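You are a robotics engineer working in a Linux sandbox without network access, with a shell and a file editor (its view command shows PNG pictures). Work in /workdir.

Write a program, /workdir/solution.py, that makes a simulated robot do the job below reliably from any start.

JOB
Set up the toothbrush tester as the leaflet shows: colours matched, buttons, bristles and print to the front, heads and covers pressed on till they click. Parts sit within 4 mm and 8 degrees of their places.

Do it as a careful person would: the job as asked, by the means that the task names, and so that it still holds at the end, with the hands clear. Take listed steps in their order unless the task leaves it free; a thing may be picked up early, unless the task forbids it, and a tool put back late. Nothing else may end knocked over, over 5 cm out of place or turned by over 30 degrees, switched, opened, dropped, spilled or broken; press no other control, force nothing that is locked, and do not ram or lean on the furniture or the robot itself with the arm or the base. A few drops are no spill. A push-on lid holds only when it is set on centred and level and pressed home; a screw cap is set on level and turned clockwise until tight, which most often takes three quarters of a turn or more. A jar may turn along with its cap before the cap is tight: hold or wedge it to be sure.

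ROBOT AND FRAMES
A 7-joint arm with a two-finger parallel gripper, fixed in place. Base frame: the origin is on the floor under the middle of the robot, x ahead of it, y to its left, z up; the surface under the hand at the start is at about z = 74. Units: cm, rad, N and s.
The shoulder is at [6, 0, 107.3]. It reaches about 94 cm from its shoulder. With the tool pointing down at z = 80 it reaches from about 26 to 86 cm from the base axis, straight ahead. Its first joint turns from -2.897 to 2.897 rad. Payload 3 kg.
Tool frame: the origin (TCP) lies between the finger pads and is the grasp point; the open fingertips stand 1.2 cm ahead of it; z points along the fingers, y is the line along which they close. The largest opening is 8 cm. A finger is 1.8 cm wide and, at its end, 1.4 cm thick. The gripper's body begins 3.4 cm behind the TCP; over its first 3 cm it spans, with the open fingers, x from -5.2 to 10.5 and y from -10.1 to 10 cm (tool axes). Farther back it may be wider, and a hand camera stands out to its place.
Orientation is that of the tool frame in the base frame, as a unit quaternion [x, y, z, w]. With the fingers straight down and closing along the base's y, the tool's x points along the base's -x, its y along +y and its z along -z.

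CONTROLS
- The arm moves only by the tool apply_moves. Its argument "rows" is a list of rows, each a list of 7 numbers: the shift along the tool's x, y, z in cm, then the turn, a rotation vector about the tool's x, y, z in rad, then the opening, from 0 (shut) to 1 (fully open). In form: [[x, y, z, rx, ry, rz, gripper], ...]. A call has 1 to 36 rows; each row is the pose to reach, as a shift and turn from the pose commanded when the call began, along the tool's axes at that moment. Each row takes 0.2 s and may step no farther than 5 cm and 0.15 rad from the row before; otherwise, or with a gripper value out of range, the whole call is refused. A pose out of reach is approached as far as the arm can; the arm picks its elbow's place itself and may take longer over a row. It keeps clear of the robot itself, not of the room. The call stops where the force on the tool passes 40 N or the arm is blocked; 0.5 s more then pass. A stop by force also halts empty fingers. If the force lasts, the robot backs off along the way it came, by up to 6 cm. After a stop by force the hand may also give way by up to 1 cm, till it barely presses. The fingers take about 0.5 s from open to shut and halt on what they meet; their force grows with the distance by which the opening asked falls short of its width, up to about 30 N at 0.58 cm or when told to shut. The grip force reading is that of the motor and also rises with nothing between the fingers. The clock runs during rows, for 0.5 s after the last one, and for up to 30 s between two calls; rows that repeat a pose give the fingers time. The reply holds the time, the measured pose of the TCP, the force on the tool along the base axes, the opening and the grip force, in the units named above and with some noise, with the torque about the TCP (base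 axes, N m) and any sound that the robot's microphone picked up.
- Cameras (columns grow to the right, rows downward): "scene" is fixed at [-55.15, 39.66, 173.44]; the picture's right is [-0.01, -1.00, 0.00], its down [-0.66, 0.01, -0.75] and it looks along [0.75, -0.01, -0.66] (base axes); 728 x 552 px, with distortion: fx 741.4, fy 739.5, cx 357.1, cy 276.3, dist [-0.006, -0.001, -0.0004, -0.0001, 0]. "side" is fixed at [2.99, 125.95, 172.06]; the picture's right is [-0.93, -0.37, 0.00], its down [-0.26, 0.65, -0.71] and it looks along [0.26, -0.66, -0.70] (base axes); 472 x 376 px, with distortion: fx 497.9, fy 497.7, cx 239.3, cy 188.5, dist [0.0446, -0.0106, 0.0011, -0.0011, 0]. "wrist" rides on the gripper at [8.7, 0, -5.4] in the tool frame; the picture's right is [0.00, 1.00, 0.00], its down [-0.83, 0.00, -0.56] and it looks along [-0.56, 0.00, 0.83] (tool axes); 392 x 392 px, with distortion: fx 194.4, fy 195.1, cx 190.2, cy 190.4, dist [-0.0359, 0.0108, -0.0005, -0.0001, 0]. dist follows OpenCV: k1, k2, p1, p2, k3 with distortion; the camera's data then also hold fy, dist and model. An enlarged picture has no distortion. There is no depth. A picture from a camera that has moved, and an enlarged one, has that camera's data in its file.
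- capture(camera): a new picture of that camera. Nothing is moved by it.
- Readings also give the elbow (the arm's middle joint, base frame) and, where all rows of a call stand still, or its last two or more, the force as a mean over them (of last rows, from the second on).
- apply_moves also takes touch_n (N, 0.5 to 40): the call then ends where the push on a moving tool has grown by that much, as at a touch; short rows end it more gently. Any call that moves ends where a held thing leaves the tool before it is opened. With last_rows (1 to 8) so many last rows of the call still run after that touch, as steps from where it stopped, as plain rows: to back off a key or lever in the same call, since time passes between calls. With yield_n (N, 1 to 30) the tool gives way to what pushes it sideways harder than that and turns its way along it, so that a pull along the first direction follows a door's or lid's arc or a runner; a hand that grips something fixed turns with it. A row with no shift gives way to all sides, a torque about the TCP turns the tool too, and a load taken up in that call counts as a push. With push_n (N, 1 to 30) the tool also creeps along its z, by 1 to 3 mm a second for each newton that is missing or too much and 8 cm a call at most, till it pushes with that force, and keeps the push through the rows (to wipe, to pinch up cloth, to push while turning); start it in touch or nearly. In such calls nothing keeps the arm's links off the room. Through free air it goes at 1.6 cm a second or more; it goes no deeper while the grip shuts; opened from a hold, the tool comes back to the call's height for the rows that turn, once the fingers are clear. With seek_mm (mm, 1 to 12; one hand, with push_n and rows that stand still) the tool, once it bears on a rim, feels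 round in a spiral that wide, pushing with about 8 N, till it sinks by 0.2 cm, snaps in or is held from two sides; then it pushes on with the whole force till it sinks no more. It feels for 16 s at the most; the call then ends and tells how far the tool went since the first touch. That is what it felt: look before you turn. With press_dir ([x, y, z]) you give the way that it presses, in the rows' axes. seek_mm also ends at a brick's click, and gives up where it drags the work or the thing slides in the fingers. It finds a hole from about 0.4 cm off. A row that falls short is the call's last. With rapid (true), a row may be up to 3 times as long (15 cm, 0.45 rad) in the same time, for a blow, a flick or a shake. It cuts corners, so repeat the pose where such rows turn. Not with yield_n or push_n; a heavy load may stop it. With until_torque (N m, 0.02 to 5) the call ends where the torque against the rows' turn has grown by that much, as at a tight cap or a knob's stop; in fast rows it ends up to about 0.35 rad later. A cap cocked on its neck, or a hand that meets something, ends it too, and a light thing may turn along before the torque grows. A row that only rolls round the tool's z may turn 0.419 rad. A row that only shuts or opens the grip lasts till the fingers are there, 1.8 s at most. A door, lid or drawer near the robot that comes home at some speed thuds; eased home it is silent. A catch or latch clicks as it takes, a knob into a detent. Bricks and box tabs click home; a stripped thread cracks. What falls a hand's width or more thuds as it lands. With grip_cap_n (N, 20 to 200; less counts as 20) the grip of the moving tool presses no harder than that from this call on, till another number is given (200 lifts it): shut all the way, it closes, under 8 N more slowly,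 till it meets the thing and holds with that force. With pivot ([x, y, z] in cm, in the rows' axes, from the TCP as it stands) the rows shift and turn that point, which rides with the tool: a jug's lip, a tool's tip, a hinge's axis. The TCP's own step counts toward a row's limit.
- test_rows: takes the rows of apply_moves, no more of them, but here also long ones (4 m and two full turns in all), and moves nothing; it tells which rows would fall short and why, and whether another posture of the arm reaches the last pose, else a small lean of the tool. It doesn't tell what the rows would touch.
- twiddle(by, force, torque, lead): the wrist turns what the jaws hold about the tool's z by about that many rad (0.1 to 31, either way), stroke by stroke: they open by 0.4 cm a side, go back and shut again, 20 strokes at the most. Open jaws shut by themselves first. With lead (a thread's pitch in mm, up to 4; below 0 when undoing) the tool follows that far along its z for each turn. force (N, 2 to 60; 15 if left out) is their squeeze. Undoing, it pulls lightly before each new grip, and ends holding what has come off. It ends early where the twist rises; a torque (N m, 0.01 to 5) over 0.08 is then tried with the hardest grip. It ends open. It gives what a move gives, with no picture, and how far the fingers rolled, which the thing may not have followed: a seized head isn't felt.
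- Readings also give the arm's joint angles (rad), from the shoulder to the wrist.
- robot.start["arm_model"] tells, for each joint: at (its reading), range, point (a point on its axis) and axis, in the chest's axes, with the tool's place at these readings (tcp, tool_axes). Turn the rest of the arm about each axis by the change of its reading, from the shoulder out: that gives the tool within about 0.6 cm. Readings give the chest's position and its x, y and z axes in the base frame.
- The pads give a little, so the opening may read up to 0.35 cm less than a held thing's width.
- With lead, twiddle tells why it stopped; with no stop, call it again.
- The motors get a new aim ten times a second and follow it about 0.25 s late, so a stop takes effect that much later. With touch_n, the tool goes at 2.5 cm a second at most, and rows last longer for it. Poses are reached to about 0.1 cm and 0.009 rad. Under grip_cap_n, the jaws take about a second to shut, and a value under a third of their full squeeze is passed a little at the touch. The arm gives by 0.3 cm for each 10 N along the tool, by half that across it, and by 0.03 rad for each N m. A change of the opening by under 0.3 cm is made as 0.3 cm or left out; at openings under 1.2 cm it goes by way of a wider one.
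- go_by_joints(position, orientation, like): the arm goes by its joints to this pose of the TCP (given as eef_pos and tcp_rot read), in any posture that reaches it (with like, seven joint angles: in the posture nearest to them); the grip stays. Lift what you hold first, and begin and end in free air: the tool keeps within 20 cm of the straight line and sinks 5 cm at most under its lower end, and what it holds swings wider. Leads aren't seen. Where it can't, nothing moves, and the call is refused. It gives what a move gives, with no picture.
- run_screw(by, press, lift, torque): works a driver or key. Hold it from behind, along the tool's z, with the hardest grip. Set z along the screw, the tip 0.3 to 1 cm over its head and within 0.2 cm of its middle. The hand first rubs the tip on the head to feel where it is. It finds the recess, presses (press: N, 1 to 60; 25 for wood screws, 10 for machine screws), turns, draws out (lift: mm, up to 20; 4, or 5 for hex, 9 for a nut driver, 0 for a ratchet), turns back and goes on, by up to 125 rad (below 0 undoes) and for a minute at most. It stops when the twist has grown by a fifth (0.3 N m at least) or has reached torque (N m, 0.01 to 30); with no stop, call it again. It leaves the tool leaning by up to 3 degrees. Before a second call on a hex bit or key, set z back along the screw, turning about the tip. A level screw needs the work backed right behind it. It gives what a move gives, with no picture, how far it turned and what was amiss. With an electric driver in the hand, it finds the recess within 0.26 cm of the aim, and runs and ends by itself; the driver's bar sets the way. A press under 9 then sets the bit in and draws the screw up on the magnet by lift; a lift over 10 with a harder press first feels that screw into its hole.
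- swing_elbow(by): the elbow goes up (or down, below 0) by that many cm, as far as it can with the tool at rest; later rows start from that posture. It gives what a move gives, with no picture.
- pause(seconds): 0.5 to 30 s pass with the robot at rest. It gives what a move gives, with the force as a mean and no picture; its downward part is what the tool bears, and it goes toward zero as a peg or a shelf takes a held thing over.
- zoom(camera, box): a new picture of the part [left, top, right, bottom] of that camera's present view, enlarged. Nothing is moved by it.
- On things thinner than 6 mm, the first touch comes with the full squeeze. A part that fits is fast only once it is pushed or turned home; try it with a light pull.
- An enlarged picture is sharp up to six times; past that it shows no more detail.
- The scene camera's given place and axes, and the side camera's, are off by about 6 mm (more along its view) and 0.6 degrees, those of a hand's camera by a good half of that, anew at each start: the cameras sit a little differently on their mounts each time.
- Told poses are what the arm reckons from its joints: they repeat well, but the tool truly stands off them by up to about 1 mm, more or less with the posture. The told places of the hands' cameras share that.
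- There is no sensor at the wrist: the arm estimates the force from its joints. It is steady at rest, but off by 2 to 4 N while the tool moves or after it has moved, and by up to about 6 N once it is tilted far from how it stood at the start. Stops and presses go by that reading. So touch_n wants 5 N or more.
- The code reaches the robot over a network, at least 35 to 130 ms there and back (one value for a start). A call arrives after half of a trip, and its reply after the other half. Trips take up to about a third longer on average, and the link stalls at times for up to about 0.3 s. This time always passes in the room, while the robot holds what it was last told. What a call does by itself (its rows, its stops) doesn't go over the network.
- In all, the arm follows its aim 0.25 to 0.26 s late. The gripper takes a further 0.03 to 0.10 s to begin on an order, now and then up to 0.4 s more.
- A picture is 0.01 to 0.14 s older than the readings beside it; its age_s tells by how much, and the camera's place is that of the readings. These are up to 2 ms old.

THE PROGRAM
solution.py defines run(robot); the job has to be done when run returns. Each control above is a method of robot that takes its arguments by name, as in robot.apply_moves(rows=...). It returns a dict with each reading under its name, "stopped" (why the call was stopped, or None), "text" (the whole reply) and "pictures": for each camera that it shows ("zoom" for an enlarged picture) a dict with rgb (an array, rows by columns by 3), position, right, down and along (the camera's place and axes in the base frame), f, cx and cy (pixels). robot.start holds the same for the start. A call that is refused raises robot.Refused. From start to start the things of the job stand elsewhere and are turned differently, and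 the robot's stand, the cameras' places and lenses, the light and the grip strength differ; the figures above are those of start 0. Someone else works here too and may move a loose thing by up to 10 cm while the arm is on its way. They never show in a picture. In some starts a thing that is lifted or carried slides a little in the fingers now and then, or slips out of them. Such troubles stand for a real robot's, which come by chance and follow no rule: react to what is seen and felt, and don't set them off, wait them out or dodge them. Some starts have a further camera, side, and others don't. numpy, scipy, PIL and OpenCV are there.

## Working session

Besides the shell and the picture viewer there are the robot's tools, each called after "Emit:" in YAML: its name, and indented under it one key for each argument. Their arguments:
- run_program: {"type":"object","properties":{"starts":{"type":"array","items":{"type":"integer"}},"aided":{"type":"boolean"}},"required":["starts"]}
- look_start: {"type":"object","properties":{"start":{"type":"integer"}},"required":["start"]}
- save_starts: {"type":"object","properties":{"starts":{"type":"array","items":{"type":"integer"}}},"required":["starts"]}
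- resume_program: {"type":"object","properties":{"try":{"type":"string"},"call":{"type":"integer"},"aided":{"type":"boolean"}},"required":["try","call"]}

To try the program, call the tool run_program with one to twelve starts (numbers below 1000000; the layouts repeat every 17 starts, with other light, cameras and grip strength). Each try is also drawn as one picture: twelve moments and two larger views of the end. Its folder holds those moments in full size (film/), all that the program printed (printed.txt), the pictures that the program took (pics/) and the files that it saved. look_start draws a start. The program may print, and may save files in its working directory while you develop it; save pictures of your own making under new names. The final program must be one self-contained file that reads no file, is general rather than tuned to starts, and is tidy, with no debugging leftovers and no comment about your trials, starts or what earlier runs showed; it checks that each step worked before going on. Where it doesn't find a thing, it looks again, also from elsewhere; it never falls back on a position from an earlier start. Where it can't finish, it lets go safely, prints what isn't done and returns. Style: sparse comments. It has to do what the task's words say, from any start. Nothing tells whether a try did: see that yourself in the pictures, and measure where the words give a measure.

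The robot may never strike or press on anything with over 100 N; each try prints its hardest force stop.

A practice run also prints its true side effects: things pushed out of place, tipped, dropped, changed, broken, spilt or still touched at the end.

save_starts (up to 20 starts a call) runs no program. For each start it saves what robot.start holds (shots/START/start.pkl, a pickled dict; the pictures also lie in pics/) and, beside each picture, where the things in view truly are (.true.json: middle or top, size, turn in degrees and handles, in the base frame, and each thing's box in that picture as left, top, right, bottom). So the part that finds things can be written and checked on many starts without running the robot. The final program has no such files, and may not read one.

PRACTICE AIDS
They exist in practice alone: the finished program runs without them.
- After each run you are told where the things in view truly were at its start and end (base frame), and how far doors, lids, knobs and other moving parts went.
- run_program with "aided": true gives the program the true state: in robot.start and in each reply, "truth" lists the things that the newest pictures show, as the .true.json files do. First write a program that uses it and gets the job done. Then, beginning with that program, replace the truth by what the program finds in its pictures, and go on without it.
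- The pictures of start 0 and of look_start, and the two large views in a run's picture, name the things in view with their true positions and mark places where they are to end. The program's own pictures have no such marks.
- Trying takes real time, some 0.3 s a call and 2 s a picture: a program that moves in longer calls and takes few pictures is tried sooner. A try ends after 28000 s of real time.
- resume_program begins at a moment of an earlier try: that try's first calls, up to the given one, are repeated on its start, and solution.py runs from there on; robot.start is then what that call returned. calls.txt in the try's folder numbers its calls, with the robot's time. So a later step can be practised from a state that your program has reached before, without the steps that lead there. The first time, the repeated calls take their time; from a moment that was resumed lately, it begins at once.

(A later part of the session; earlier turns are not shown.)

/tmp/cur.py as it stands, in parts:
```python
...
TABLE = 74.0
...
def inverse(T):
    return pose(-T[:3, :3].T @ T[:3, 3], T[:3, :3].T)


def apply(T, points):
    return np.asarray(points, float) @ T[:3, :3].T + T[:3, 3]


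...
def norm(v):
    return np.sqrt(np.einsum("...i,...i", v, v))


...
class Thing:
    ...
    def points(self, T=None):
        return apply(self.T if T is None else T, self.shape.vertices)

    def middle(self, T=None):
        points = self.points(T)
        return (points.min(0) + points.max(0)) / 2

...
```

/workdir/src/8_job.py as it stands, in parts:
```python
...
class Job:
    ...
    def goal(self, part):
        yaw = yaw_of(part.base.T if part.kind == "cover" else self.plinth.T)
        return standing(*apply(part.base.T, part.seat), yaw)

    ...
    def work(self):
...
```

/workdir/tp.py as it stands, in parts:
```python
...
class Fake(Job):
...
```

```bash
cd /workdir && cat src/5_arm.py; cat tp.py; cat tpa.sh
```

```text
# ---------------------------------------------------------------- the arm

# Places from the wrist's centre, along the sixth axis and towards the elbow, and the arm's radius there.
LIMBS = np.array([(0, 0, 5), (4, 0, 5.3), (8, 0, 5.3), (9, 7, 3.5), (8.5, 13, 3.5), (5, 18, 5), (0, 22, 6), (0, 30, 7)])


class Arm:
    """Moves the tool, keeps track of where it is and was told to be, and models the arm's reach."""

    def __init__(self, robot):
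        self.robot = robot
        self.sounds = []
        self.read(robot.start)
        self.aim = self.at.copy()
        self.width = min(self.opening, 8.0)
        model = robot.start["arm_model"]
        chest = pose(robot.start["chest position"], np.array(robot.start["chest axes"]).T)
        self.zero, self.limits = np.array(model["at"]), np.array(model["range"])
        self.pivots = apply(chest, model["point"])
        self.axes = np.array([unit(chest[:3, :3] @ axis) for axis in model["axis"]])
        self.tool = chest @ pose(model["tcp"], Rotation.from_matrix(np.array(model["tool_axes"]).T).as_matrix())

    def read(self, reply):
        self.at = pose(reply["eef_pos"], Rotation.from_quat(reply["tcp_rot"]).as_matrix())
        self.joints = np.array(reply["joint angles"])
        self.opening, self.force = reply["opening"], np.array(reply["force"])
        if reply.get("heard"):
            self.sounds.append(str(reply["heard"]))
        return reply.get("stopped")

    def chain(self, q):
        T, pivots, axes = np.eye(4), np.empty((7, 3)), np.empty((7, 3))
        for i in range(7):
            pivots[i], axes[i] = apply(T, self.pivots[i]), T[:3, :3] @ self.axes[i]
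            R = turn(self.axes[i] * (q[i] - self.zero[i]))
            T = T @ pose(self.pivots[i] - R @ self.pivots[i], R)
        return T @ self.tool, pivots, axes

    def limbs(self, q):
        """Balls that fill the wrist and the forearm, as their centres and radii."""
        _, pivots, axes = self.chain(q)
        back = axes[4] * np.sign(axes[4] @ (pivots[3] - pivots[5]))
        return pivots[5] + LIMBS[:, :2] @ np.array([axes[5], back]), LIMBS[:, 2]

    def bearing(self, T):
        d = T[..., :3, 3] - self.pivots[0]
        return np.arctan2(d[..., 1], d[..., 0])

    def roll(self, T, near=None):
        """What the last joint would read at this pose, were the fingers to point straight down."""
        near = self.limits[6].mean() if near is None else near
        return near + wrap(self.bearing(T) + np.pi - twist_of(T) - near)

    def solve(self, T):
        """Joint angles, elbow up, that reach the pose with some room to spare; None if there are none."""
        q = np.array([self.bearing(T), 0.3, 0, 1.9, 0, 0.9, self.roll(T)])
        low, high = self.limits[:, 0] + 0.08, self.limits[:, 1] - 0.08
        low[3], high[3] = 0.56, self.limits[3, 1] - 0.02
        middle = self.limits[6].mean()
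        for _ in range(40):
            tool, pivots, axes = self.chain(q)
            error = np.r_[(T[:3, 3] - tool[:3, 3]) / 40, cv2.Rodrigues(T[:3, :3] @ tool[:3, :3].T)[0][:, 0]]
            if norm(error) < 2e-3:
                return q if low[6] < q[6] < high[6] else None
            J = np.vstack([np.cross(axes, tool[:3, 3] - pivots).T / 40, axes.T]) * (1, 1, 0, 1, 1, 1, 1)
            step = J.T @ np.linalg.solve(J @ J.T + 1e-3 * np.eye(6), error)
            q = q + step / max(1, norm(step) / 0.5)
            q = np.r_[np.clip(q, low, high)[:6], middle + wrap(q[6] - middle)]
        return None

    def line(self, A, B, step=4.0, ease=False):
        """Poses from A to B; the tool turns the way round that the last joint allows."""
        swing_a, yaw_a, swing_b, yaw_b = swing_of(A), twist_of(A), swing_of(B), twist_of(B)
        spin, sweep = wrap(yaw_b - yaw_a), self.bearing(B) - self.bearing(A)
        if abs(spin - sweep) > 0.4:
            ends = (A, self.solve(A)), (B, self.solve(B))
            first, last = (self.roll(T, None if q is None else q[6]) for T, q in ends)
            spin = sweep - last + first
        rows = max(norm(B[:3, 3] - A[:3, 3]) / step, (abs(spin) + norm(swing_b - swing_a)) / 0.13)
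        n = max(1, int(np.ceil(rows * (1.3 if ease else 1))))
        ts = np.arange(1, n + 1) / n
        if ease:
            ts = ts - 0.28 * np.sin(2 * np.pi * ts) / (2 * np.pi)
        return [pose(A[:3, 3] + t * (B[:3, 3] - A[:3, 3]),
                     turn(swing_a + t * (swing_b - swing_a)) @ down(yaw_a + t * spin)) for t in ts]

    def follow(self, poses, **options):
        """Runs the tool through the poses; tells whether it got through without a stop."""
        for i in range(0, len(poses), 36):
            steps = [inverse(self.aim) @ T for T in poses[i:i + 36]]
            turns = [rotvec(step) for step in steps]
            for k in range(1, len(turns)):
                if norm(turns[k] - turns[k - 1]) > 3:
                    turns[k] = turns[k] - 2 * np.pi * unit(turns[k])
            rows = [[*map(float, step[:3, 3]), *map(float, w), self.width / 8] for step, w in zip(steps, turns)]
            stopped = self.read(self.robot.apply_moves(rows=rows, **options))
            self.aim = pose(poses[i:i + 36][-1][:3, 3], turn(rotvec(poses[i:i + 36][-1])))
            if stopped:
                same_axes = norm(rotvec(inverse(self.at) @ self.aim)) < 0.015 and "measured" not in stopped
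                self.aim = pose(self.at[:3, 3], (self.aim if same_axes else self.at)[:3, :3])
                return False
        return True

    def through(self, stations, step=3.6):
        """Free moves along straight lines, to rest at the last station."""
        poses = [self.aim]
        for T in stations:
            poses += self.line(poses[-1], T, step, ease=True)
        arrived = self.follow(poses[1:] + poses[-1:])
        off = inverse(self.at) @ self.aim
        if norm(off[:3, 3]) > 0.35 or norm(rotvec(off)) > 0.02:
            self.aim = self.at.copy()
        off = inverse(self.at) @ stations[-1]
        return arrived and norm(off[:3, 3]) < 0.8 and norm(rotvec(off)) < 0.04

    def by_joints(self, T, like):
        stopped = self.read(self.robot.go_by_joints(position=T[:3, 3].tolist(), like=like.tolist(),
                                                    orientation=Rotation.from_matrix(T[:3, :3]).as_quat().tolist()))
        self.aim = self.at.copy() if stopped else T
        return not stopped

    def raise_elbow(self):
        """Brings the elbow, which drifts as the tool travels, back up to where the model has it."""
        start, goal = self.joints, self.solve(self.aim)
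        if goal is None or abs(goal - start)[6] > 2:
            return True
        count = int(abs(goal - start).max() / 0.4 + 0.7)
        try:
            return all(self.by_joints(self.aim, start + (goal - start) * (k + 1) / count) for k in range(count))
        except self.robot.Refused:
            return True

    def shift(self, d, step=1.0, **options):
        return self.follow(self.line(self.aim, shifted(self.aim, d), step) + [shifted(self.aim, d)], **options)

    def trim(self, T, step=0.8, **options):
        """A short move that takes the measured pose, rather than the commanded one, to T."""
        target = pose(self.aim[:3, 3] + T[:3, 3] - self.at[:3, 3], T[:3, :3] @ self.at[:3, :3].T @ self.aim[:3, :3])
        return self.follow(self.line(self.aim, target, step) + [target], **options)

    def press(self, poses, **options):
        """Runs the tool through the poses while it finds its own height by pressing down."""
        self.follow(poses, press_dir=[float(v) for v in -self.aim[2, :3]], **options)
        self.aim = pose(self.at[:3, 3], self.aim[:3, :3])

    def jaws(self, width, rows=3, **options):
        self.width = float(np.clip(width, 0, 8))
        self.follow([self.aim] * rows, **options)
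# offline planner test with perfect perception
from ld import *
import traceback,ld,sys,time,io,contextlib
L=pickle.load(open('layouts.pkl','rb'))
class Fake(Job):
    def __init__(s,n,verbose=False):
        st=pickle.load(open(f'shots/{n}/start.pkl','rb'))
        class R:
            start=st; Refused=KeyboardInterrupt
        s.arm=a=Arm(R); s.eye=Eye.__new__(Eye); s.eye.arm=a; s.eye.shoot=lambda *x,**k:None; s.eye.wide=lambda *x:None
        s.table=t=Table(); s.planner=Planner(a,t); s.plinth=t.plinth; s.held=s.grip=None; s.attempts=0; s.log=[]; s.first_bearing=a.bearing(a.at)
        pool=list(L[n])
        for th in [t.plinth,t.leaflet,*t.holders.values(),*t.parts]:
            x=[p for p in pool if p[:2]==(th.kind,th.ink)][0]; pool=[p for p in pool if p is not x]; th.T=x[2].copy()
        for k in range(3):
            c,h,e,o=t.parts[k:12:3]; c.base,c.seat=t.plinth,(POCKETS[k],-1.2,2.3); h.base,h.seat=c,(0,0,2.2); e.base,e.seat=h,(0,0,13.); o.base,o.seat=e,(0,-.3,5.1)
        t.parts[-1].base,t.parts[-1].seat=t.plinth,(0,4.6,1.2)
        first=[(x,x.T) for x in t.known()]
        def bare(p):
            q=apply(inverse(t.plinth.T),p); ok=(q[:,1]>-23)&(abs(q[:,0])<68)&(q[:,1]<30)
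            for x in t.known():
                if x is not s.held and x.kind not in SYMMETRY: ok&=~x.hides(np.r_[x.middle()[:2],300],p*(1,1,0)+73.9*Z)
            return ok
        t.bare=bare; t.edge=t.plinth.T@pose(-23.5*Y)
        def follow(poses,**o):
            for T in poses[::2]+poses[-1:]:
                if a.solve(T) is None: s.log.append('UNREACH'+(':'+'<'.join(f.name for f in traceback.extract_stack()[-2:-6:-1])+str(apply(inverse(t.plinth.T),T[:3,3]).round())+str(round(lean_of(T),2)) if os.environ.get('U') else '')); break
            a.at=poses[-1].copy(); a.aim=a.at.copy(); a.opening=max(a.width,s.want); return True
        def byj(T,like): a.at=T.copy(); a.aim=T.copy(); s.log.append('JOINTS'); return True
        a.follow=follow; s.want=0; a.raise_elbow=lambda:True; a.by_joints=byj
    def approach(s,p,d):
        g=Job.approach(s,p,d); s.want=g.width; s.log.append(f'{p.ink[0]}{p.kind[:3]}'+(f'[{g.T[0,3]:.0f},{angle(g.T[:3,2],-Z):.2f}{"" if g.cost<2 else "!"}]' if p.kind=='card' else '')+('n' if g.play<1 else '')+('s' if g.skew else '')+(' t%.2f'%angle(g.T[:3,2],-Z) if angle(g.T[:3,2],-Z)>.3 and p.kind!='card' else '')+(' gap%.1f'%s.planner.elbow_room(g.tool(p.T),s.planner.surfaces(p)) if s.planner.elbow_room(g.tool(p.T),s.planner.surfaces(p))<4 else '')); return g
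    def sight(s,*a,**k): return True
    def sight_held(s): s.check_grip(); return True
    def examine(s,p): s.views_of(p,3,3)
    def clicked(s): return True
    def survey(s): s.log.append('SURVEY'); s.withdraw(); n=len(s.overview()); s.log+=['FEWVIEWS']*(n<5)
    def prepare(s): s.arm.through([shifted(s.arm.at,max(0,TABLE+40-s.arm.at[2,3])*Z)]); n=len(s.overview()); s.log+=['FEWVIEWS']*(n<5)
    def set_down(s,p,T): s.log.append('DOWN%s'%apply(inverse(s.plinth.T),T[:3,3])[:2].round()); Job.set_down(s,p,T); p.T=T; s.last=T
    def let_go(s):
        p=s.held; s.want=0; Job.let_go(s)
        if p.kind in SYMMETRY and p.T[2,3]<TABLE+4 and p.fallen:
            R=p.T[:3,:3]; k=np.argmax(abs(R[2])); d=R[:,k]*np.sign(R[2,k]); w=np.cross(d,Z); T=p.resting(turn(w/max(norm(w),1e-9)*angle(d,Z))@R); p.T=shifted(T,(p.middle()-p.middle(T))*(1,1,0))
    def put(s): pass
    def regrip(s,c,T): Job.regrip(s,c,T); g=inverse(s.grip); s.log.append(f'RE[{g[0,3]:.0f},{angle(g[:3,2],-Z):.2f}]')
    def drag(s,p,*a): s.log.append('DRAG'+p.name); s.want=0; Job.drag(s,p,*a)
    def confirm(s,p,*a):
        p.T=s.goal(p); p.done=True
        if p.kind=='card': s.views_of(p,1,3)
if __name__=='__main__':
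    for n in map(int,sys.argv[1:]) if sys.argv[1:] else range(17):
        t0=time.time(); j=Fake(n); o=io.StringIO()
        with contextlib.redirect_stdout(o): j.work()
        print(n,f'{time.time()-t0:.0f}s',*[x for x in j.log if len(x)!=4 or x.isupper()],'|',o.getvalue().strip().replace('\n','; ')[:200],flush=True)
cd /workdir; export OMP_NUM_THREADS=1 OPENBLAS_NUM_THREADS=1; (python tp.py 0 1 2 3 4 5 6 7 8 > /tmp/a.txt 2>&1 & python tp.py 9 10 11 12 13 14 15 16 > /tmp/b.txt 2>&1; wait); cat /tmp/a.txt /tmp/b.txt | cut -c1-260
```

```bash
cd /workdir && cat > tcard.py <<'EOF'
# the card's way in each layout
from tp import *
class F2(Fake):
    def __init__(s,n):
        Fake.__init__(s,n); a=s.arm; f0=a.follow; s.way=[]
        def follow(poses,**o):
            if s.held and s.held.kind=='card':
                for T in poses: s.way.append(T@s.grip)
            return f0(poses,**o)
        a.follow=follow
for n in map(int,sys.argv[1:]) if sys.argv[1:] else range(17):
    j=F2(n); o=io.StringIO()
    for p in j.table.parts[:-1]: p.T=j.goal(p); p.done=True
    card=j.table.parts[-1]; P=inverse(j.plinth.T); c0=apply(P,card.T[:3,3]).round()
    with contextlib.redirect_stdout(o): j.work()
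    W=np.array([apply(P,card.middle(T)) for T in j.way]); low=np.array([card.points(T)[:,2].min()-TABLE for T in j.way])
    d=norm(np.diff(W,axis=0)); 
    print(n,'from',c0[:2],*[x for x in j.log if len(x)!=4 or x.isupper()],'| rows',len(W),'len %.0f'%d.sum(),'maxlow %.0f'%low.max(),'vmin %.0f'%W[:,1].min(),'rows>12cm',(low>12).sum(),o.getvalue().strip()[-30:],flush=True)
EOF
export OMP_NUM_THREADS=1 OPENBLAS_NUM_THREADS=1; python tcard.py; grep -l "the card slipped" runs/*/out.txt runs/*/printed.txt
```

```text
0 from [27. 14.] scar[9,0.00] DOWN[ 12. -12.] RE[9,0.97] SURVEY | rows 207 len 182 maxlow 28 vmin -12 rows>12cm 44 the tester is set up
1 from [22. 13.] scar[9,0.00] DOWN[-24. -12.] RE[9,0.97] SURVEY | rows 237 len 217 maxlow 28 vmin -17 rows>12cm 74 the tester is set up
2 from [32. 12.] scar[9,0.00] DOWN[ 39. -12.] RE[9,0.97] SURVEY | rows 216 len 163 maxlow 30 vmin -12 rows>12cm 40 the tester is set up
3 from [26. 10.] scar[9,0.00] DOWN[ 30. -12.] RE[9,0.97] SURVEY | rows 197 len 146 maxlow 28 vmin -12 rows>12cm 25 the tester is set up
4 from [34. 11.] scar[9,0.97] gap2.6 SURVEY | rows 108 len 53 maxlow 9 vmin 5 rows>12cm 0 the tester is set up
5 from [34.  9.] scar[9,0.00] gap3.9 DOWN[-30. -12.] RE[9,0.97] SURVEY | rows 217 len 207 maxlow 28 vmin -24 rows>12cm 26 the tester is set up
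6 from [31.  7.] scar[9,0.00] DOWN[-24. -12.] RE[9,0.97] SURVEY | rows 233 len 205 maxlow 28 vmin -24 rows>12cm 68 the tester is set up
7 from [32. 10.] scar[9,0.00] DOWN[-24. -12.] RE[9,0.97] SURVEY | rows 235 len 214 maxlow 28 vmin -33 rows>12cm 66 the tester is set up
8 from [31.  7.] scar[9,0.97] SURVEY | rows 106 len 50 maxlow 9 vmin 5 rows>12cm 0 the tester is set up
9 from [22. 16.] scar[9,0.00] DOWN[ 36. -12.] RE[9,0.97] SURVEY | rows 215 len 165 maxlow 30 vmin -12 rows>12cm 40 the tester is set up
10 from [26. 10.] FEWVIEWS scar[9,0.97] SURVEY FEWVIEWS | rows 105 len 45 maxlow 9 vmin 5 rows>12cm 0 the tester is set up
11 from [30. 14.] scar[9,0.00] DOWN[ 24. -12.] RE[9,0.97] SURVEY | rows 202 len 145 maxlow 28 vmin -12 rows>12cm 28 the tester is set up
12 from [33.  7.] scar[9,0.00] DOWN[ 18. -12.] RE[9,0.97] SURVEY | rows 217 len 144 maxlow 30 vmin -12 rows>12cm 40 the tester is set up
13 from [29. 10.] scar[9,0.00!]s DOWN[-24. -12.] RE[9,0.97] SURVEY | rows 241 len 217 maxlow 28 vmin -12 rows>12cm 54 the tester is set up
14 from [26.  7.] scar[9,0.00] DOWN[-36. -12.] RE[9,0.97] SURVEY | rows 227 len 237 maxlow 28 vmin -12 rows>12cm 64 the tester is set up
15 from [32.  6.] scar[9,0.00] DOWN[-21. -12.] RE[9,0.97] SURVEY | rows 209 len 185 maxlow 28 vmin -12 rows>12cm 43 the tester is set up
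16 from [26. 13.] scar[-9,0.00!] DOWN[-21. -12.] RE[-9,0.97] SURVEY | rows 214 len 208 maxlow 28 vmin -12 rows>12cm 51 the tester is set up
runs/017_start108/out.txt
runs/023_start205/out.txt
runs/025_start247/out.txt
runs/027_start250/out.txt
runs/027_start251/out.txt
runs/027_start252/out.txt
runs/027_start253/out.txt
runs/027_start254/out.txt
runs/027_start255/out.txt
runs/027_start256/out.txt
runs/027_start257/out.txt
runs/029_start250/out.txt
runs/029_start251/out.txt
runs/029_start252/out.txt
runs/029_start253/out.txt
runs/029_start255/out.txt
runs/030_start302/out.txt
runs/030_start307/out.txt
runs/035_start340/out.txt
runs/039_start401/out.txt
runs/033_start1015/printed.txt
```

```bash
cd /workdir && rm -rf src_old13 && cp -r src src_old13 && cat src/1_geo.py | sed -n 1,125p; cat ed.py; cat ld.py
```

```text
"""Sets up the toothbrush tester as its leaflet shows: cradles, handles, heads, covers, back card.

Lengths are in cm and poses are 4x4 matrices. A thing's origin is the middle of its foot, with z up and its
front towards -y.
"""
from dataclasses import dataclass, replace
from functools import cache, lru_cache
from itertools import islice, product, takewhile

import cv2
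import numpy as np
from scipy import ndimage, optimize
from scipy.spatial import ConvexHull
from scipy.spatial.distance import cdist
from scipy.spatial.transform import Rotation

X, Y, Z = np.eye(3)
TABLE = 74.0
COLOURS = ("teal", "pink", "black")


class Trouble(Exception):
    """A step did not work."""


# ---------------------------------------------------------------- geometry

def pose(p=(0, 0, 0), R=None):
    T = np.eye(4)
    T[:3, 3] = p
    if R is not None:
        T[:3, :3] = R
    return T


def turn(w):
    return cv2.Rodrigues(np.asarray(w, float))[0]


def rotvec(R):
    return Rotation.from_matrix(R[:3, :3]).as_rotvec()


def standing(x, y, z, yaw):
    return pose((x, y, z), turn(yaw * Z))


def shifted(T, d):
    return pose(T[:3, 3] + d, T[:3, :3])


def inverse(T):
    return pose(-T[:3, :3].T @ T[:3, 3], T[:3, :3].T)


def apply(T, points):
    return np.asarray(points, float) @ T[:3, :3].T + T[:3, 3]


def yaw_of(T):
    return np.arctan2(T[1, 0], T[0, 0])


def wrap(a, period=2 * np.pi):
    return (a + period / 2) % period - period / 2


def norm(v):
    return np.sqrt(np.einsum("...i,...i", v, v))


def unit(v):
    return v / norm(v)


def angle(a, b):
    return np.arccos(np.clip(unit(a) @ unit(b), -1, 1))


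def down(yaw, tilt=0.0):
    """Tool axes with the camera's side towards yaw; a positive tilt swings the fingers towards that side."""
    return turn(yaw * Z) @ np.diag([1.0, -1, -1]) @ turn(tilt * Y)


def lean_of(R):
    """How far the fingers lean from straight down, for one set of tool axes or many."""
    return np.arccos(np.clip(-R[..., 2, 2], -1, 1))


def twist_of(R):
    """The yaw that is left of tool axes once their lean is taken out."""
    return np.arctan2(R[..., 1, 0] + R[..., 0, 1], R[..., 0, 0] - R[..., 1, 1])


def swing_of(R):
    axis = np.cross(-Z, R[:3, 2])
    return axis / max(norm(axis), 1e-9) * lean_of(R)


def box(xs, ys, zs):
    return np.array([[x, y, z] for x in xs for y in ys for z in zs], float)


def slab(a, b, z0, z1):
    return box((-a, a), (-b, b), (z0, z1))


def rounded(a, b, r, z, n=5):
    t = np.linspace(0, np.pi / 2, n)
    quarter = np.c_[a - r + r * np.cos(t), b - r + r * np.sin(t), np.full(n, z)]
    return np.vstack([quarter * (i, j, 1) for i in (-1, 1) for j in (-1, 1)])


def lathe(*rings):
    t = np.linspace(0, 2 * np.pi, 32, endpoint=False)
    return np.vstack([np.c_[r * np.cos(t), r * np.sin(t), np.full(len(t), z)] for z, r in rings])


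def disc(z, *rings):
    """Rings (y, radius) about a level axis that runs from front to back at height z."""
    return lathe(*rings)[:, [0, 2, 1]] + z * Z
def sub(f,a,b,cnt=1):
    f='/workdir/src/'+f if '/' not in f else f
    s=open(f).read(); assert a in s,(f,a); open(f,'w').write(s.replace(a,b,cnt))
def between(f,a,b,new):
    f='/workdir/src/'+f if '/' not in f else f
    s=open(f).read(); i=s.index(a); j=s.index(b,i) if b else len(s); open(f,'w').write(s[:i]+new+s[j:])
import glob, pickle, json
exec(''.join(open(f).read() for f in sorted(glob.glob('/workdir/'+__import__('os').environ.get('SRC','src')+'/[1-8]*.py'))))
from mont import mont
np.set_printoptions(precision=3,suppress=True,linewidth=200)
def mkview(p,tool,cam,opening=8):
    v=View(p,cam,[apply(tool,q) for q in finger_pieces(opening)+[box((-3, 2.0), (-10, 10), (-5, -3.4))]]); v.tool=tool; return v
def load(d):
    out,T,mount=pickle.load(open(d+'/log.pkl','rb'))
    return [(n,mkview(p,tool,cam)) for n,p,tool,cam in out],T,mount
def bgr(v,gain=1.4): return np.clip(v.rgb[:,:,::-1]*gain,0,255).astype(np.uint8).copy()
def truth(s):
    T={}
    for f in glob.glob(f'/workdir/shots/{s%17}/pics/*.true.json'):
        for t in json.load(open(f))['things']: T[(t['name'],tuple(t['centre']))]=t
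    return list(T.values())

import os
KIND={'brush cradle':('cradle','white'),'back card':('card','sky'),'tester plinth':('plinth','blue'),'leaflet':('leaflet','white')}
def tthings(tr):
    out=[]
    for t in tr:
        n=t['name']; w=n.split()
        kind,ink=KIND.get(n) or ((n,'grey') if 'holder' in n else (w[-1],w[0]))
        T=standing(*t['centre'][:2],t['foot_top_z'][0],np.radians(t['yaw']))
        if kind=='head': T=T@pose((0,0.09,0))
        if kind=='leaflet': T=T@pose((0,-9.65,0))
        if not any(o.kind==kind and o.ink==ink and norm(o.T[:3,3]-T[:3,3])<0.5 for o in out): out.append(Thing(kind,ink,T))
    return out
def runtruth(d):
    s=int(d.split('start')[-1]); tr=truth(s)
    if os.path.exists(d+'/truth.pkl'): tr=pickle.load(open(d+'/truth.pkl','rb'))+tr
    return tthings(tr)
RUNS=['runs/009_start8']+[f'runs/010_start{s}' for s in (1,3,6,9,11,12,13,14)]
def overlay(im,v,th,T=None,col=(0,255,255),k=1):
    T=th.T if T is None else T
    for p,n,ink in outline(v,th,T,step=3):
        for q in v.project(apply(T,p)): cv2.circle(im,(int((q[0]+.5)*k),int((q[1]+.5)*k)),0,col,-1)

def load2(d):
    V,F,mount=pickle.load(open(d+'/log.pkl','rb')); out=[]
    for i,p in enumerate(V):
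        v=mkview(p,p['tool'],p['tool']@mount,p['opening']); v.truth=p['truth']; v.at=p['at']; v.id=i; v.call=p['call']; v.opening=p['opening']; out.append(v)
    return out,F,mount
def others_of(f): return [Thing(k,i,T) for k,i,T in f['others']]
def show(v,th,T,others=(),k=1,crop=False,gain=1.3,reach=2.5):
    im=bgr(v,gain); sc=in_front(v,th,T,others); p,n,found,clear=matches(v,th,T,reach,sc); px=v.project(apply(T,p)); o=np.zeros(2)
    if crop:
        q=v.project(th.points(T)); c=(q.min(0)+q.max(0))/2; h=int(np.ptp(q,axis=0).max()/2+8); o=(c-h).astype(int)
        im=cv2.warpAffine(im,np.float32([[1,0,-o[0]],[0,1,-o[1]]]),(2*h,2*h)); k=392/(2*h)
    im=cv2.resize(im,None,fx=k,fy=k,interpolation=cv2.INTER_CUBIC); s=v.scale(th.middle(T))
    for q,f,nn,c in zip(px,found,n,clear):
        ok=c>.3 and abs((f-q)@nn)<1+.012*s
        cv2.circle(im,tuple(((q-o+.5)*k).astype(int)),1,(0,255,255) if ok else (0,0,255),-1)
    cv2.putText(im,f'v{v.id}',(3,12),0,.4,(0,255,0),1)
    return im
def lastfit(F,vid,kind=None):
    c=[f for f in F if f['views']==[vid] and kind in (None,f['kind'])]; return max(c,key=lambda f:f['share'])
def heldview(v):
    v.blind=v.draw([apply(v.tool,box((-3, 2.0), (-10, 10), (-5, -3.4)))],grow=2+int(v.f/150)); return v
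def fingers(v): return Thing("fingers", "grey", v.at, shape=Shape([(p, None) for p in finger_pieces(v.opening)]))
def vtruth(V,kind,ink=None):
    for v in V:
        for k,i,t in v.truth:
            if k==kind and ink in (None,i): return tthings([t])[0]
```

```bash
cd /workdir && cat src/4_find.py
```

```text
# ---------------------------------------------------------------- finding things

# Bounds of brightness, log(red / green) and log(blue / green), all relative to the table.
TONES = {
    "teal": ((0.15, 1.4), (-9, -0.45), (-0.1, 0.32)),
    "pink": ((0.35, 2.0), (0.22, 9), (0.05, 0.4)),
    "blue": ((0.15, 1.0), (-9, 0.0), (0.36, 9)),
    "sky": ((0.6, 2.0), (-0.7, -0.09), (0.08, 0.45)),
    "white": ((1.2, 9), (-0.11, 0.09), (-0.07, 0.16)),
    "black": ((-9, 0.43), (-0.3, 0.2), (-0.03, 0.3)),
    "grey": ((0.15, 0.7), (-0.22, 0.12), (0.04, 0.28)),
    "table": ((0.62, 1.35), (-0.12, 0.12), (-0.1, 0.11)),
}


@lru_cache(200)
def ink_map(view, ink, local=False):
    """How well each pixel agrees with an ink, from 0 to 1."""
    colour = view.smooth / np.median(view.smooth[~view.blind], 0)
    log, bright = np.log(colour + 0.03), colour.mean(2)
    if local:
        step = round(view.f / 47)
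        around = cv2.medianBlur(np.clip(bright[::step, ::step] * 100, 0, 255).astype(np.uint8), 15)
        bright = bright / np.clip(cv2.resize(around, view.size) / 100, 0.92, 1.25)
    tones = bright, log[..., 0] - log[..., 1], log[..., 2] - log[..., 1]
    return np.prod([np.clip(np.minimum(tone - low, high - tone) / soft + 0.5, 0, 1)
                    for tone, (low, high), soft in zip(tones, TONES[ink], (0.16, 0.1, 0.08))], 0)


def probes(thing, rest):
    """Points that show the thing's ink from above, and points just round it, for a thing at that pose."""
    if thing.kind in ("leaflet", "card"):
        half, low, high, lean = (21, 1, 26.5, 0.53) if thing.kind == "leaflet" else (10, 5, 14, 0)
        board = rest @ pose(R=np.c_[X, Y, Z + lean * Y])
        across, up = np.linspace(1 - half, half - 1, 8), np.linspace(low, high - 1, 5)
        around = box((-half - 2, half + 2), (0,), up), box(across[::2], (0,), (-2, high + 2))
        return apply(board, box(across, (0,), up)), apply(board, np.vstack(around))
    solids = thing.shape.solids[:1] if thing.kind == "cradle" else thing.shape.solids
    body = np.vstack([vertices for vertices, ink in solids if not ink])
    middle, half = (body.max(0) + body.min(0)) / 2, np.ptp(body, axis=0) / 2
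    counts = np.clip(half + 0.25, 1, 6).astype(int)
    steps = [np.linspace(-1, 1, n) * max(0.55 * h, h - 0.9) * (n > 1) for h, n in zip(half, counts)]
    inner, body = apply(rest, box(*steps) + middle), apply(rest, body)
    top = body[:, 2].max()
    inner[:, 2] += (top - inner[:, 2]) * (0.6 if top < TABLE + 4 else 0.15)
    corners = cv2.boxPoints(cv2.minAreaRect(body[:, :2].astype(np.float32)))
    outer = []
    for a, b in zip(corners, np.roll(corners, 1, 0)):
        away = unit((a + b) / 2 - corners.mean(0)) * (0.8 + 0.3 * min(top - TABLE, 3))
        outer += [(*(a + t * (b - a) + away), inner[:, 2].mean()) for t in (0.15, 0.5, 0.85)]
    return inner, np.array(outer)


def patch(centre, radius, step):
    span = np.arange(-radius, radius + 0.01, step)
    return box(centre[0] + span, centre[1] + span, (0,))


def search(views, thing, rests, spots, others):
    """Tries the thing at all spots, resting in each of the given ways; gives the best pose and its score."""
    known = [(other, piece) for other in others for piece in other.pieces()]
    alike = [piece for other, piece in known if other.kind == "leaflet" or other.ink == thing.ink
             or (thing.ink == "black" and other.ink == "grey" and other.kind != thing.kind + " holder")]
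    inks, rings = [], []
    for view in views:
        ink = ring = np.where(view.draw(alike, grow=3), 0.15, ink_map(view, thing.ink, thing.kind == "cradle"))
        if thing.kind in ("cradle", "cover"):
            ring = np.maximum(ink, (1 - ink_map(view, "table")) * ~view.draw([piece for _, piece in known], grow=3))
        inks.append(np.dstack([ink * ~view.blind, ~view.blind]).astype(np.float32))
        rings.append(np.dstack([ring * ~view.blind, ~view.blind]).astype(np.float32))

    def inked(places, points, images):
        total = 0
        for view, image in zip(views, images):
            pixels = view.project(places[:, None] + points).astype(np.float32)
            total += np.vstack([cv2.remap(image, part, None, cv2.INTER_LINEAR).mean(1)
                                for part in np.array_split(pixels, len(pixels) // 30000 + 1)])
        return total[:, 0] / (total[:, 1] + 0.2 * (min(len(views), 5) - total[:, 1]).clip(0))

    level = probes(thing, rests[0])[0].mean(0) * Z
    spots = spots[inked(spots, level[None], [cv2.dilate(image, np.ones((13, 13))) for image in inks]) > 0.3]
    for refuted in thing.refuted:
        spots = spots[norm(spots[:, :2] - refuted[:2]) > 1.5]
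    best = None, 0.0
    for rest in rests if len(spots) else ():
        inner, outer = probes(thing, rest)
        places = spots - inner.mean(0) * (1, 1, 0)
        score = inked(places, inner, inks) - inked(places, outer, rings)
        if score.max() > best[1]:
            ties = places[(score > score.max() - 0.03) & (norm(places - places[score.argmax()]) < 3)]
            best = shifted(rest, ties.mean(0)), score.max()
    return best


# ---------------------------------------------------------------- what stands where

STORED = {"handle": 0.6, "head": 1.2, "card": 0.4}      # height of a part's foot in its holder
STAND = 30                                              # radius of the robot's stand
FLAT = (1.5, 1.5, 0, 0, 0, 0.2)
TIPS = {                                                # turns from upright in which a fallen part may rest
    "cradle": [0 * X, 1.57 * X, 1.57 * Y, 2.7 * X, 2.6 * Y],
    "handle": [tip * X for tip in (0, 1.57, 1.3, 1.85, 0.9)],
    "head": [tip * X for tip in (0, 1.57, 1.3, 1.85)],
    "cover": [0 * X, 1.57 * X, np.pi * X],
    "card": [tip * X for tip in (0, 1.57, -1.57, 1.3, -1.3, 0.6, -0.6)],
}


def likenesses(thing, T):
    """The turns of a thing about its own axis that look much alike."""
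    count, period = {"cradle": (2, np.pi), "cover": (2, np.pi / 2), "handle": (16, 2 * np.pi),
                     "head": (8, 2 * np.pi)}.get(thing.kind, (1, 0))
    return [T @ standing(0, 0, 0, k * period / count) for k in range(count)]


def missing(views, part):
    """Whether most of the views lack the part's colour at its place."""
    core = apply(part.T, np.outer((0.3, 0.5, 0.7), Z) * part.shape.solids[0][0][:, 2].max())
    inked = [view.sample(view.project(core), ink_map(view, part.ink, part.kind == "cradle")).mean()
             for view in views if view.shows(view.project(core)).all()]
    return bool(inked) and np.median(inked) < 0.5


def button_angle(view, T):
    return angle(-T[:3, 1], view.camera[:3, 3] - apply(T, 9.5 * Z))


def shows_button(views, T):
    """Whether one of the views shows a handle's white button where that pose has it."""
    for view in views:
        button, body = view.sample(view.project(apply(T, [(0, -1.26, 9.5), (0, -1.26, 10.8)])))[0, :, 1]
        if button_angle(view, T) < 1.25 and button > 1.25 * body + 10:
            return True
    return False


class Table:
    """The things of the job, and where they were last seen."""

    def __init__(self):
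        self.plinth, self.leaflet = Thing("plinth", "blue"), Thing("leaflet", "white")
        self.holders = {kind: Thing(name + " holder", "grey")
                        for kind, name in (("handle", "handle"), ("head", "head"), ("card", "poster"))}
        self.parts = [Thing("cradle", "white") for _ in POCKETS]
        self.parts += [Thing(kind, ink) for kind in ("handle", "head", "cover") for ink in COLOURS]
        self.parts.append(Thing("card", "sky"))
        self.views = []
        self.edge = None        # a pose on the table's front edge, with y inwards

    def known(self, *but):
        things = self.plinth, self.leaflet, *self.holders.values(), *self.parts
        return [thing for thing in things if thing.T is not None and thing not in but]

    def ground(self, spots, inset=0.0):
        """The height over the table of the plinth or holder that is under each spot."""
        heights = np.zeros(len(spots))
        for stand in self.known(self.leaflet, *self.parts):
            top = stand.shape.solids[0][0].max(0)
            heights[(abs(apply(inverse(stand.T), spots))[:, :2] < top[:2] - inset).all(1)] = top[2]
        return heights

    def seek(self, views, thing, centre, radius):
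        """Looks for an upright thing round a centre; notes its pose if it is there."""
        large = np.ptp(thing.shape.vertices[:, 0]) > 10
        count = 22 if large else 8 if thing.kind == "cradle" else 1
        yaws = np.arctan2(centre[1], centre[0]) - np.pi / 2 + wrap(np.arange(count) * np.pi / count, np.pi)
        rests = [standing(0, 0, TABLE + STORED.get(thing.kind, 0), yaw) for yaw in yaws]
        T, score = search(views, thing, rests, patch(centre, radius, 1.0 if large else 0.45), self.known(thing))
        thing.T = None
        if score > (0.6 if thing.kind == "cover" else 0.33):
            starts = [T] if thing.kind in ROUND else likenesses(thing, T)
            slack = FLAT[:5] + (0 if thing.kind in ROUND else 0.2,)
            found = best_fit(views, thing, starts, slack, 3 if large else 0.7, self.known())
            thing.T = found.T if found.share > 0.45 else None if large else T
        return thing.T is not None

    def seek_stored(self, views, part):
        """Looks for a part in the sockets of its holder."""
        holder = self.holders[part.kind]
        if holder.T is None:
            return False
        sockets = apply(holder.T, box(SOCKETS[part.kind], (0,), (0,))) * (1, 1, 0)
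        rest = pose((0, 0, TABLE + STORED[part.kind]), holder.T[:3, :3])
        T, score = search(views, part, [rest], np.vstack([patch(s, 0.3, 0.15) for s in sockets]), self.known(part))
        part.T = shifted(rest, sockets[norm(sockets - T[:3, 3]).argmin()]) if score > 0.2 else None
        return part.T is not None

    def guesses(self, views, part, spots):
        """For each way that a fallen part may rest, the pose that its colour suggests; the likeliest first."""
        found, heights = [], self.ground(spots)
        low = (part.kind in self.holders) | (self.ground(spots, 1.5) == 0)
        spots = np.vstack([spots[low], (spots + np.outer(heights, Z))[heights > 0]])
        for tip in TIPS[part.kind]:
            rests = [part.resting(turn(yaw * Z) @ turn(tip)) for yaw in np.arange(24) * np.pi / 12]
            found.append(search(views, part, rests, spots, self.known(part)))
        return [T for T, score in sorted(found, key=lambda guess: -guess[1]) if score > 0.3]

    def settle(self, views, part):
        """Measures the whole pose of a fallen part in close views; tells whether it is there."""
        starts, pivot = [part.T], pose(part.shape.vertices.mean(0))
        for T in self.guesses(views, part, patch(part.middle(), 3, 0.3)):
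            if part.kind in ROUND:
                ends = [T] if T[2, 2] > 0.9 else [T, T @ pivot @ pose(R=turn(np.pi * Y)) @ inverse(pivot)]
                starts += [end @ standing(0, 0, 0, k * np.pi / 2) for end in ends for k in range(4)]
            else:
                middle = pose(part.middle(T))
                yaws = np.arange(12) * np.pi / 6 if part.kind != "card" else (0, np.pi)
                starts += [middle @ standing(0, 0, 0, yaw) @ inverse(middle) @ T for yaw in yaws]
        settings = (1, 1, 0.5, 0.1, 0.1, 0.3), 0.6 + 0.06 * part.size, self.known()
        found = best_fit(views, part, starts, *settings)
        if found.share < 0.9:
            centred = [shifted(T, (part.middle(found.T) - part.middle(T)) * (1, 1, 0)) for T in starts]
            found = best_fit(views, part, [found.T] + centred, *settings)
        # A cradle's outline is the same either way up, but its peg cannot be sunk in what it rests on.
        peg = apply(found.T, [3.2 * Z])
        if part.kind == "cradle" and peg[0, 2] < TABLE + self.ground(peg)[0] - 0.4:
            found.T = found.T @ pose(2.2 * Z, turn(np.pi * X))
        starts = likenesses(part, found.T)
        if part.kind == "handle":
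            unseen = max(starts, key=lambda T: min(button_angle(view, T) for view in views))
            starts = [T @ standing(0, 0, 0, spin) for T in starts if shows_button(views, T)
                      for spin in (0, -0.2, 0.2, -0.4, 0.4)] or [unseen]
        found = best_fit(views, part, starts, (0.5, 0.5, 0.5, 0.2, 0.2, 0.2), 0.4, self.known())
        middle = part.middle(found.T)
        if found.share <= 0.6 or middle[2] < TABLE + self.ground(middle[None], 0.2)[0] - 0.3:
            return False
        lowest = min(part.points(found.T), key=lambda point: point[2])
        sunk = TABLE + self.ground(lowest[None])[0] - lowest[2]
        part.T = shifted(found.T, sunk * (abs(sunk) < 0.4) * Z)
        part.faced = part.kind != "handle" or shows_button(views, found.T)
        # One end of a fallen part can pass for a cover of its colour.
        for other in self.parts:
            if other is not part and other.ink == part.ink and other.T is not None and not other.done:
                if other.kind == "cover" and norm(apply(part.T, part.shape.skin) - other.middle()).min() < 0.8:
                    other.refuted, other.T = (*other.refuted, other.middle()), None
        return True

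    def tell_front(self, views, card):
        """Turns the card's pose to agree with its print, which has a dark band at the foot. Its back is plain."""
        view = max(views, key=lambda view: abs(unit(apply(inverse(card.T), view.camera[:3, 3]))[1]))
        reds = []
        for z in (3.0, 7.0, 11.0):
            points = apply(card.T, box(np.arange(-9, 9.1, 0.5), (0,), (z,)))
            free = ~np.any([other.hides(view.camera[:3, 3], points) for other in self.known(card)], 0)
            reds.append(np.median(view.sample(view.project(points[free if free.any() else ~free]))[..., 0]))
        foot, top = np.array(reds)[::2] < 0.6 * reds[1]
        if (foot or top) != (apply(inverse(card.T), view.camera[:3, 3])[1] < 0):
            card.T = card.T @ standing(0, 0, 0, np.pi)
        swung_round = card.lost is not None and abs(card.T[2, 2]) < 0.3 and card.T[:3, 0] @ card.lost[:3, 0] < 0
        if not foot and (top or swung_round):
            card.T = card.T @ pose(14 * Z, turn(np.pi * Y))

    def take_stock(self, views, held=None):
        """Finds the leaflet, the holders and the loose parts; gives the parts that it could not find."""
        self.views, centre = views, self.plinth.T[:3, 3]
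        if self.edge is None:
            self.find_edge()
        loose = [part for part in self.parts if not (part.done or part.clicked or part is held)]
        before = {part: part.T for part in loose}
        for part in loose:
            part.T = None
        self.follow(views, self.leaflet, centre, 60)
        for kind in ("card", "handle", "head", "cradle", "cover"):
            parts = sorted((part for part in loose if part.kind == kind and not part.fallen),
                           key=lambda part: part.ink != "pink")
            holder = self.holders.get(kind)
            if holder and parts and self.seek(views, parts[0], centre, 65):
                self.follow(views, holder, parts[0].T[:3, 3], 8)
            elif holder and holder.T is not None:
                self.follow(views, holder, holder.T[:3, 3], 14)
            for part in parts:
                if kind in ROUND and self.seek_stored(views, part):
                    continue
                if kind == "card" or before[part] is None or not self.seek(views, part, before[part][:3, 3], 0.9):
                    self.seek(views, part, centre, 65)
        for part in loose:
            if part.fallen:
                part.T = next(iter(self.guesses(views, part, patch(centre, 65, 0.6))), None)
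        return [part for part in loose if part.T is None]

    def follow(self, views, thing, centre, radius):
        """Looks for a large thing unless it is seen where it was. It keeps its pose if it is not found."""
        before = thing.T
        if before is None or fit(views, thing, before, (0.2, 0.2, 0, 0, 0, 0.01), 0.3, self.known()).share < 0.6:
            if not self.seek(views, thing, centre, radius):
                thing.T = before

    def bare(self, points):
        """Whether the last wide pictures show the bare table at all these points."""
        seen = np.zeros(len(points))
        for view in self.views:
            pixels = view.project(points)
            seen = np.maximum(seen, view.sample(pixels, ink_map(view, "table"))[0] * view.shows(pixels))
        return seen > 0.6

    def bears(self, part, T):
        """Whether the table reaches under the whole of the part, were it at T."""
        points = part.points(T)
        corners = cv2.boxPoints(cv2.minAreaRect(points[:, :2].astype(np.float32)))
        return self.bare(np.c_[corners, np.full(4, TABLE)]).all()

    def find_edge(self):
        """Finds the table's front edge, as the clearest long step in colour before the plinth."""
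        depths, clearest = np.arange(-45, -8, 0.2), 0.03
        for yaw in np.linspace(-0.2, 0.2, 81):
            frame, steps = self.plinth.T @ standing(0, 0, 0, yaw), []
            for view in self.views:
                pixels = view.project(apply(frame, box(np.arange(-45, 46, 3), depths, (0,))))
                colours = np.log(view.sample(pixels)[0].clip(0) + 5).reshape(-1, len(depths), 3)
                seen = view.shows(pixels).reshape(-1, len(depths))
                steps.append(np.ma.array(norm(colours[:, 2:] - colours[:, :-2]), mask=~(seen[:, 2:] & seen[:, :-2])))
            steps = np.ma.vstack(steps)
            clear = np.where(steps.count(0) > 30, np.ma.median(steps, 0).filled(0), 0)
            if clear.max() > clearest:
                clearest, self.edge = clear.max(), frame @ pose(depths[clear.argmax() + 1] * Y)

    def inset(self, points):
        """How far points lie inside the table's front edge."""
        return np.inf if self.edge is None else apply(inverse(self.edge), points)[..., 1]

    def gap(self, points):
        """How far a set of points keeps over the table, or else beyond its edge and the robot's stand."""
        beyond = np.minimum(-self.inset(points), norm(points[..., :2]) - STAND)
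        return np.maximum(points[..., 2].min(-1) - TABLE, beyond.min(-1))

    def read_labels(self, view):
        """Gives each part its place, by the colours of the labels on the plinth's front."""
        spots = [view.project(apply(self.plinth.T, box(u + np.linspace(-1.5, 1.5, 7), (-6,), (1.3, 1.5, 1.7))))
                 for u in POCKETS]
        labels = np.log([np.median(view.sample(pixels)[0], 0) + 3 for pixels in spots])
        redness = labels[:, 0] - labels[:, 1]
        teal, black, pink = np.argsort(redness)
        if min(redness[pink] - redness[black], redness[black] - redness[teal]) < 0.2:
            return False
        for k, pocket in enumerate((teal, pink, black)):
            cradle, handle, head, cover = self.parts[k:12:3]
            cradle.base, cradle.seat = self.plinth, (POCKETS[pocket], -1.2, 2.3)
            handle.base, handle.seat = cradle, (0, 0, 2.2)
            head.base, head.seat = handle, (0, 0, 13.0)
            cover.base, cover.seat = head, (0, -0.3, 5.1)
        self.parts[-1].base, self.parts[-1].seat = self.plinth, (0, 4.6, 1.2)
        return True
```

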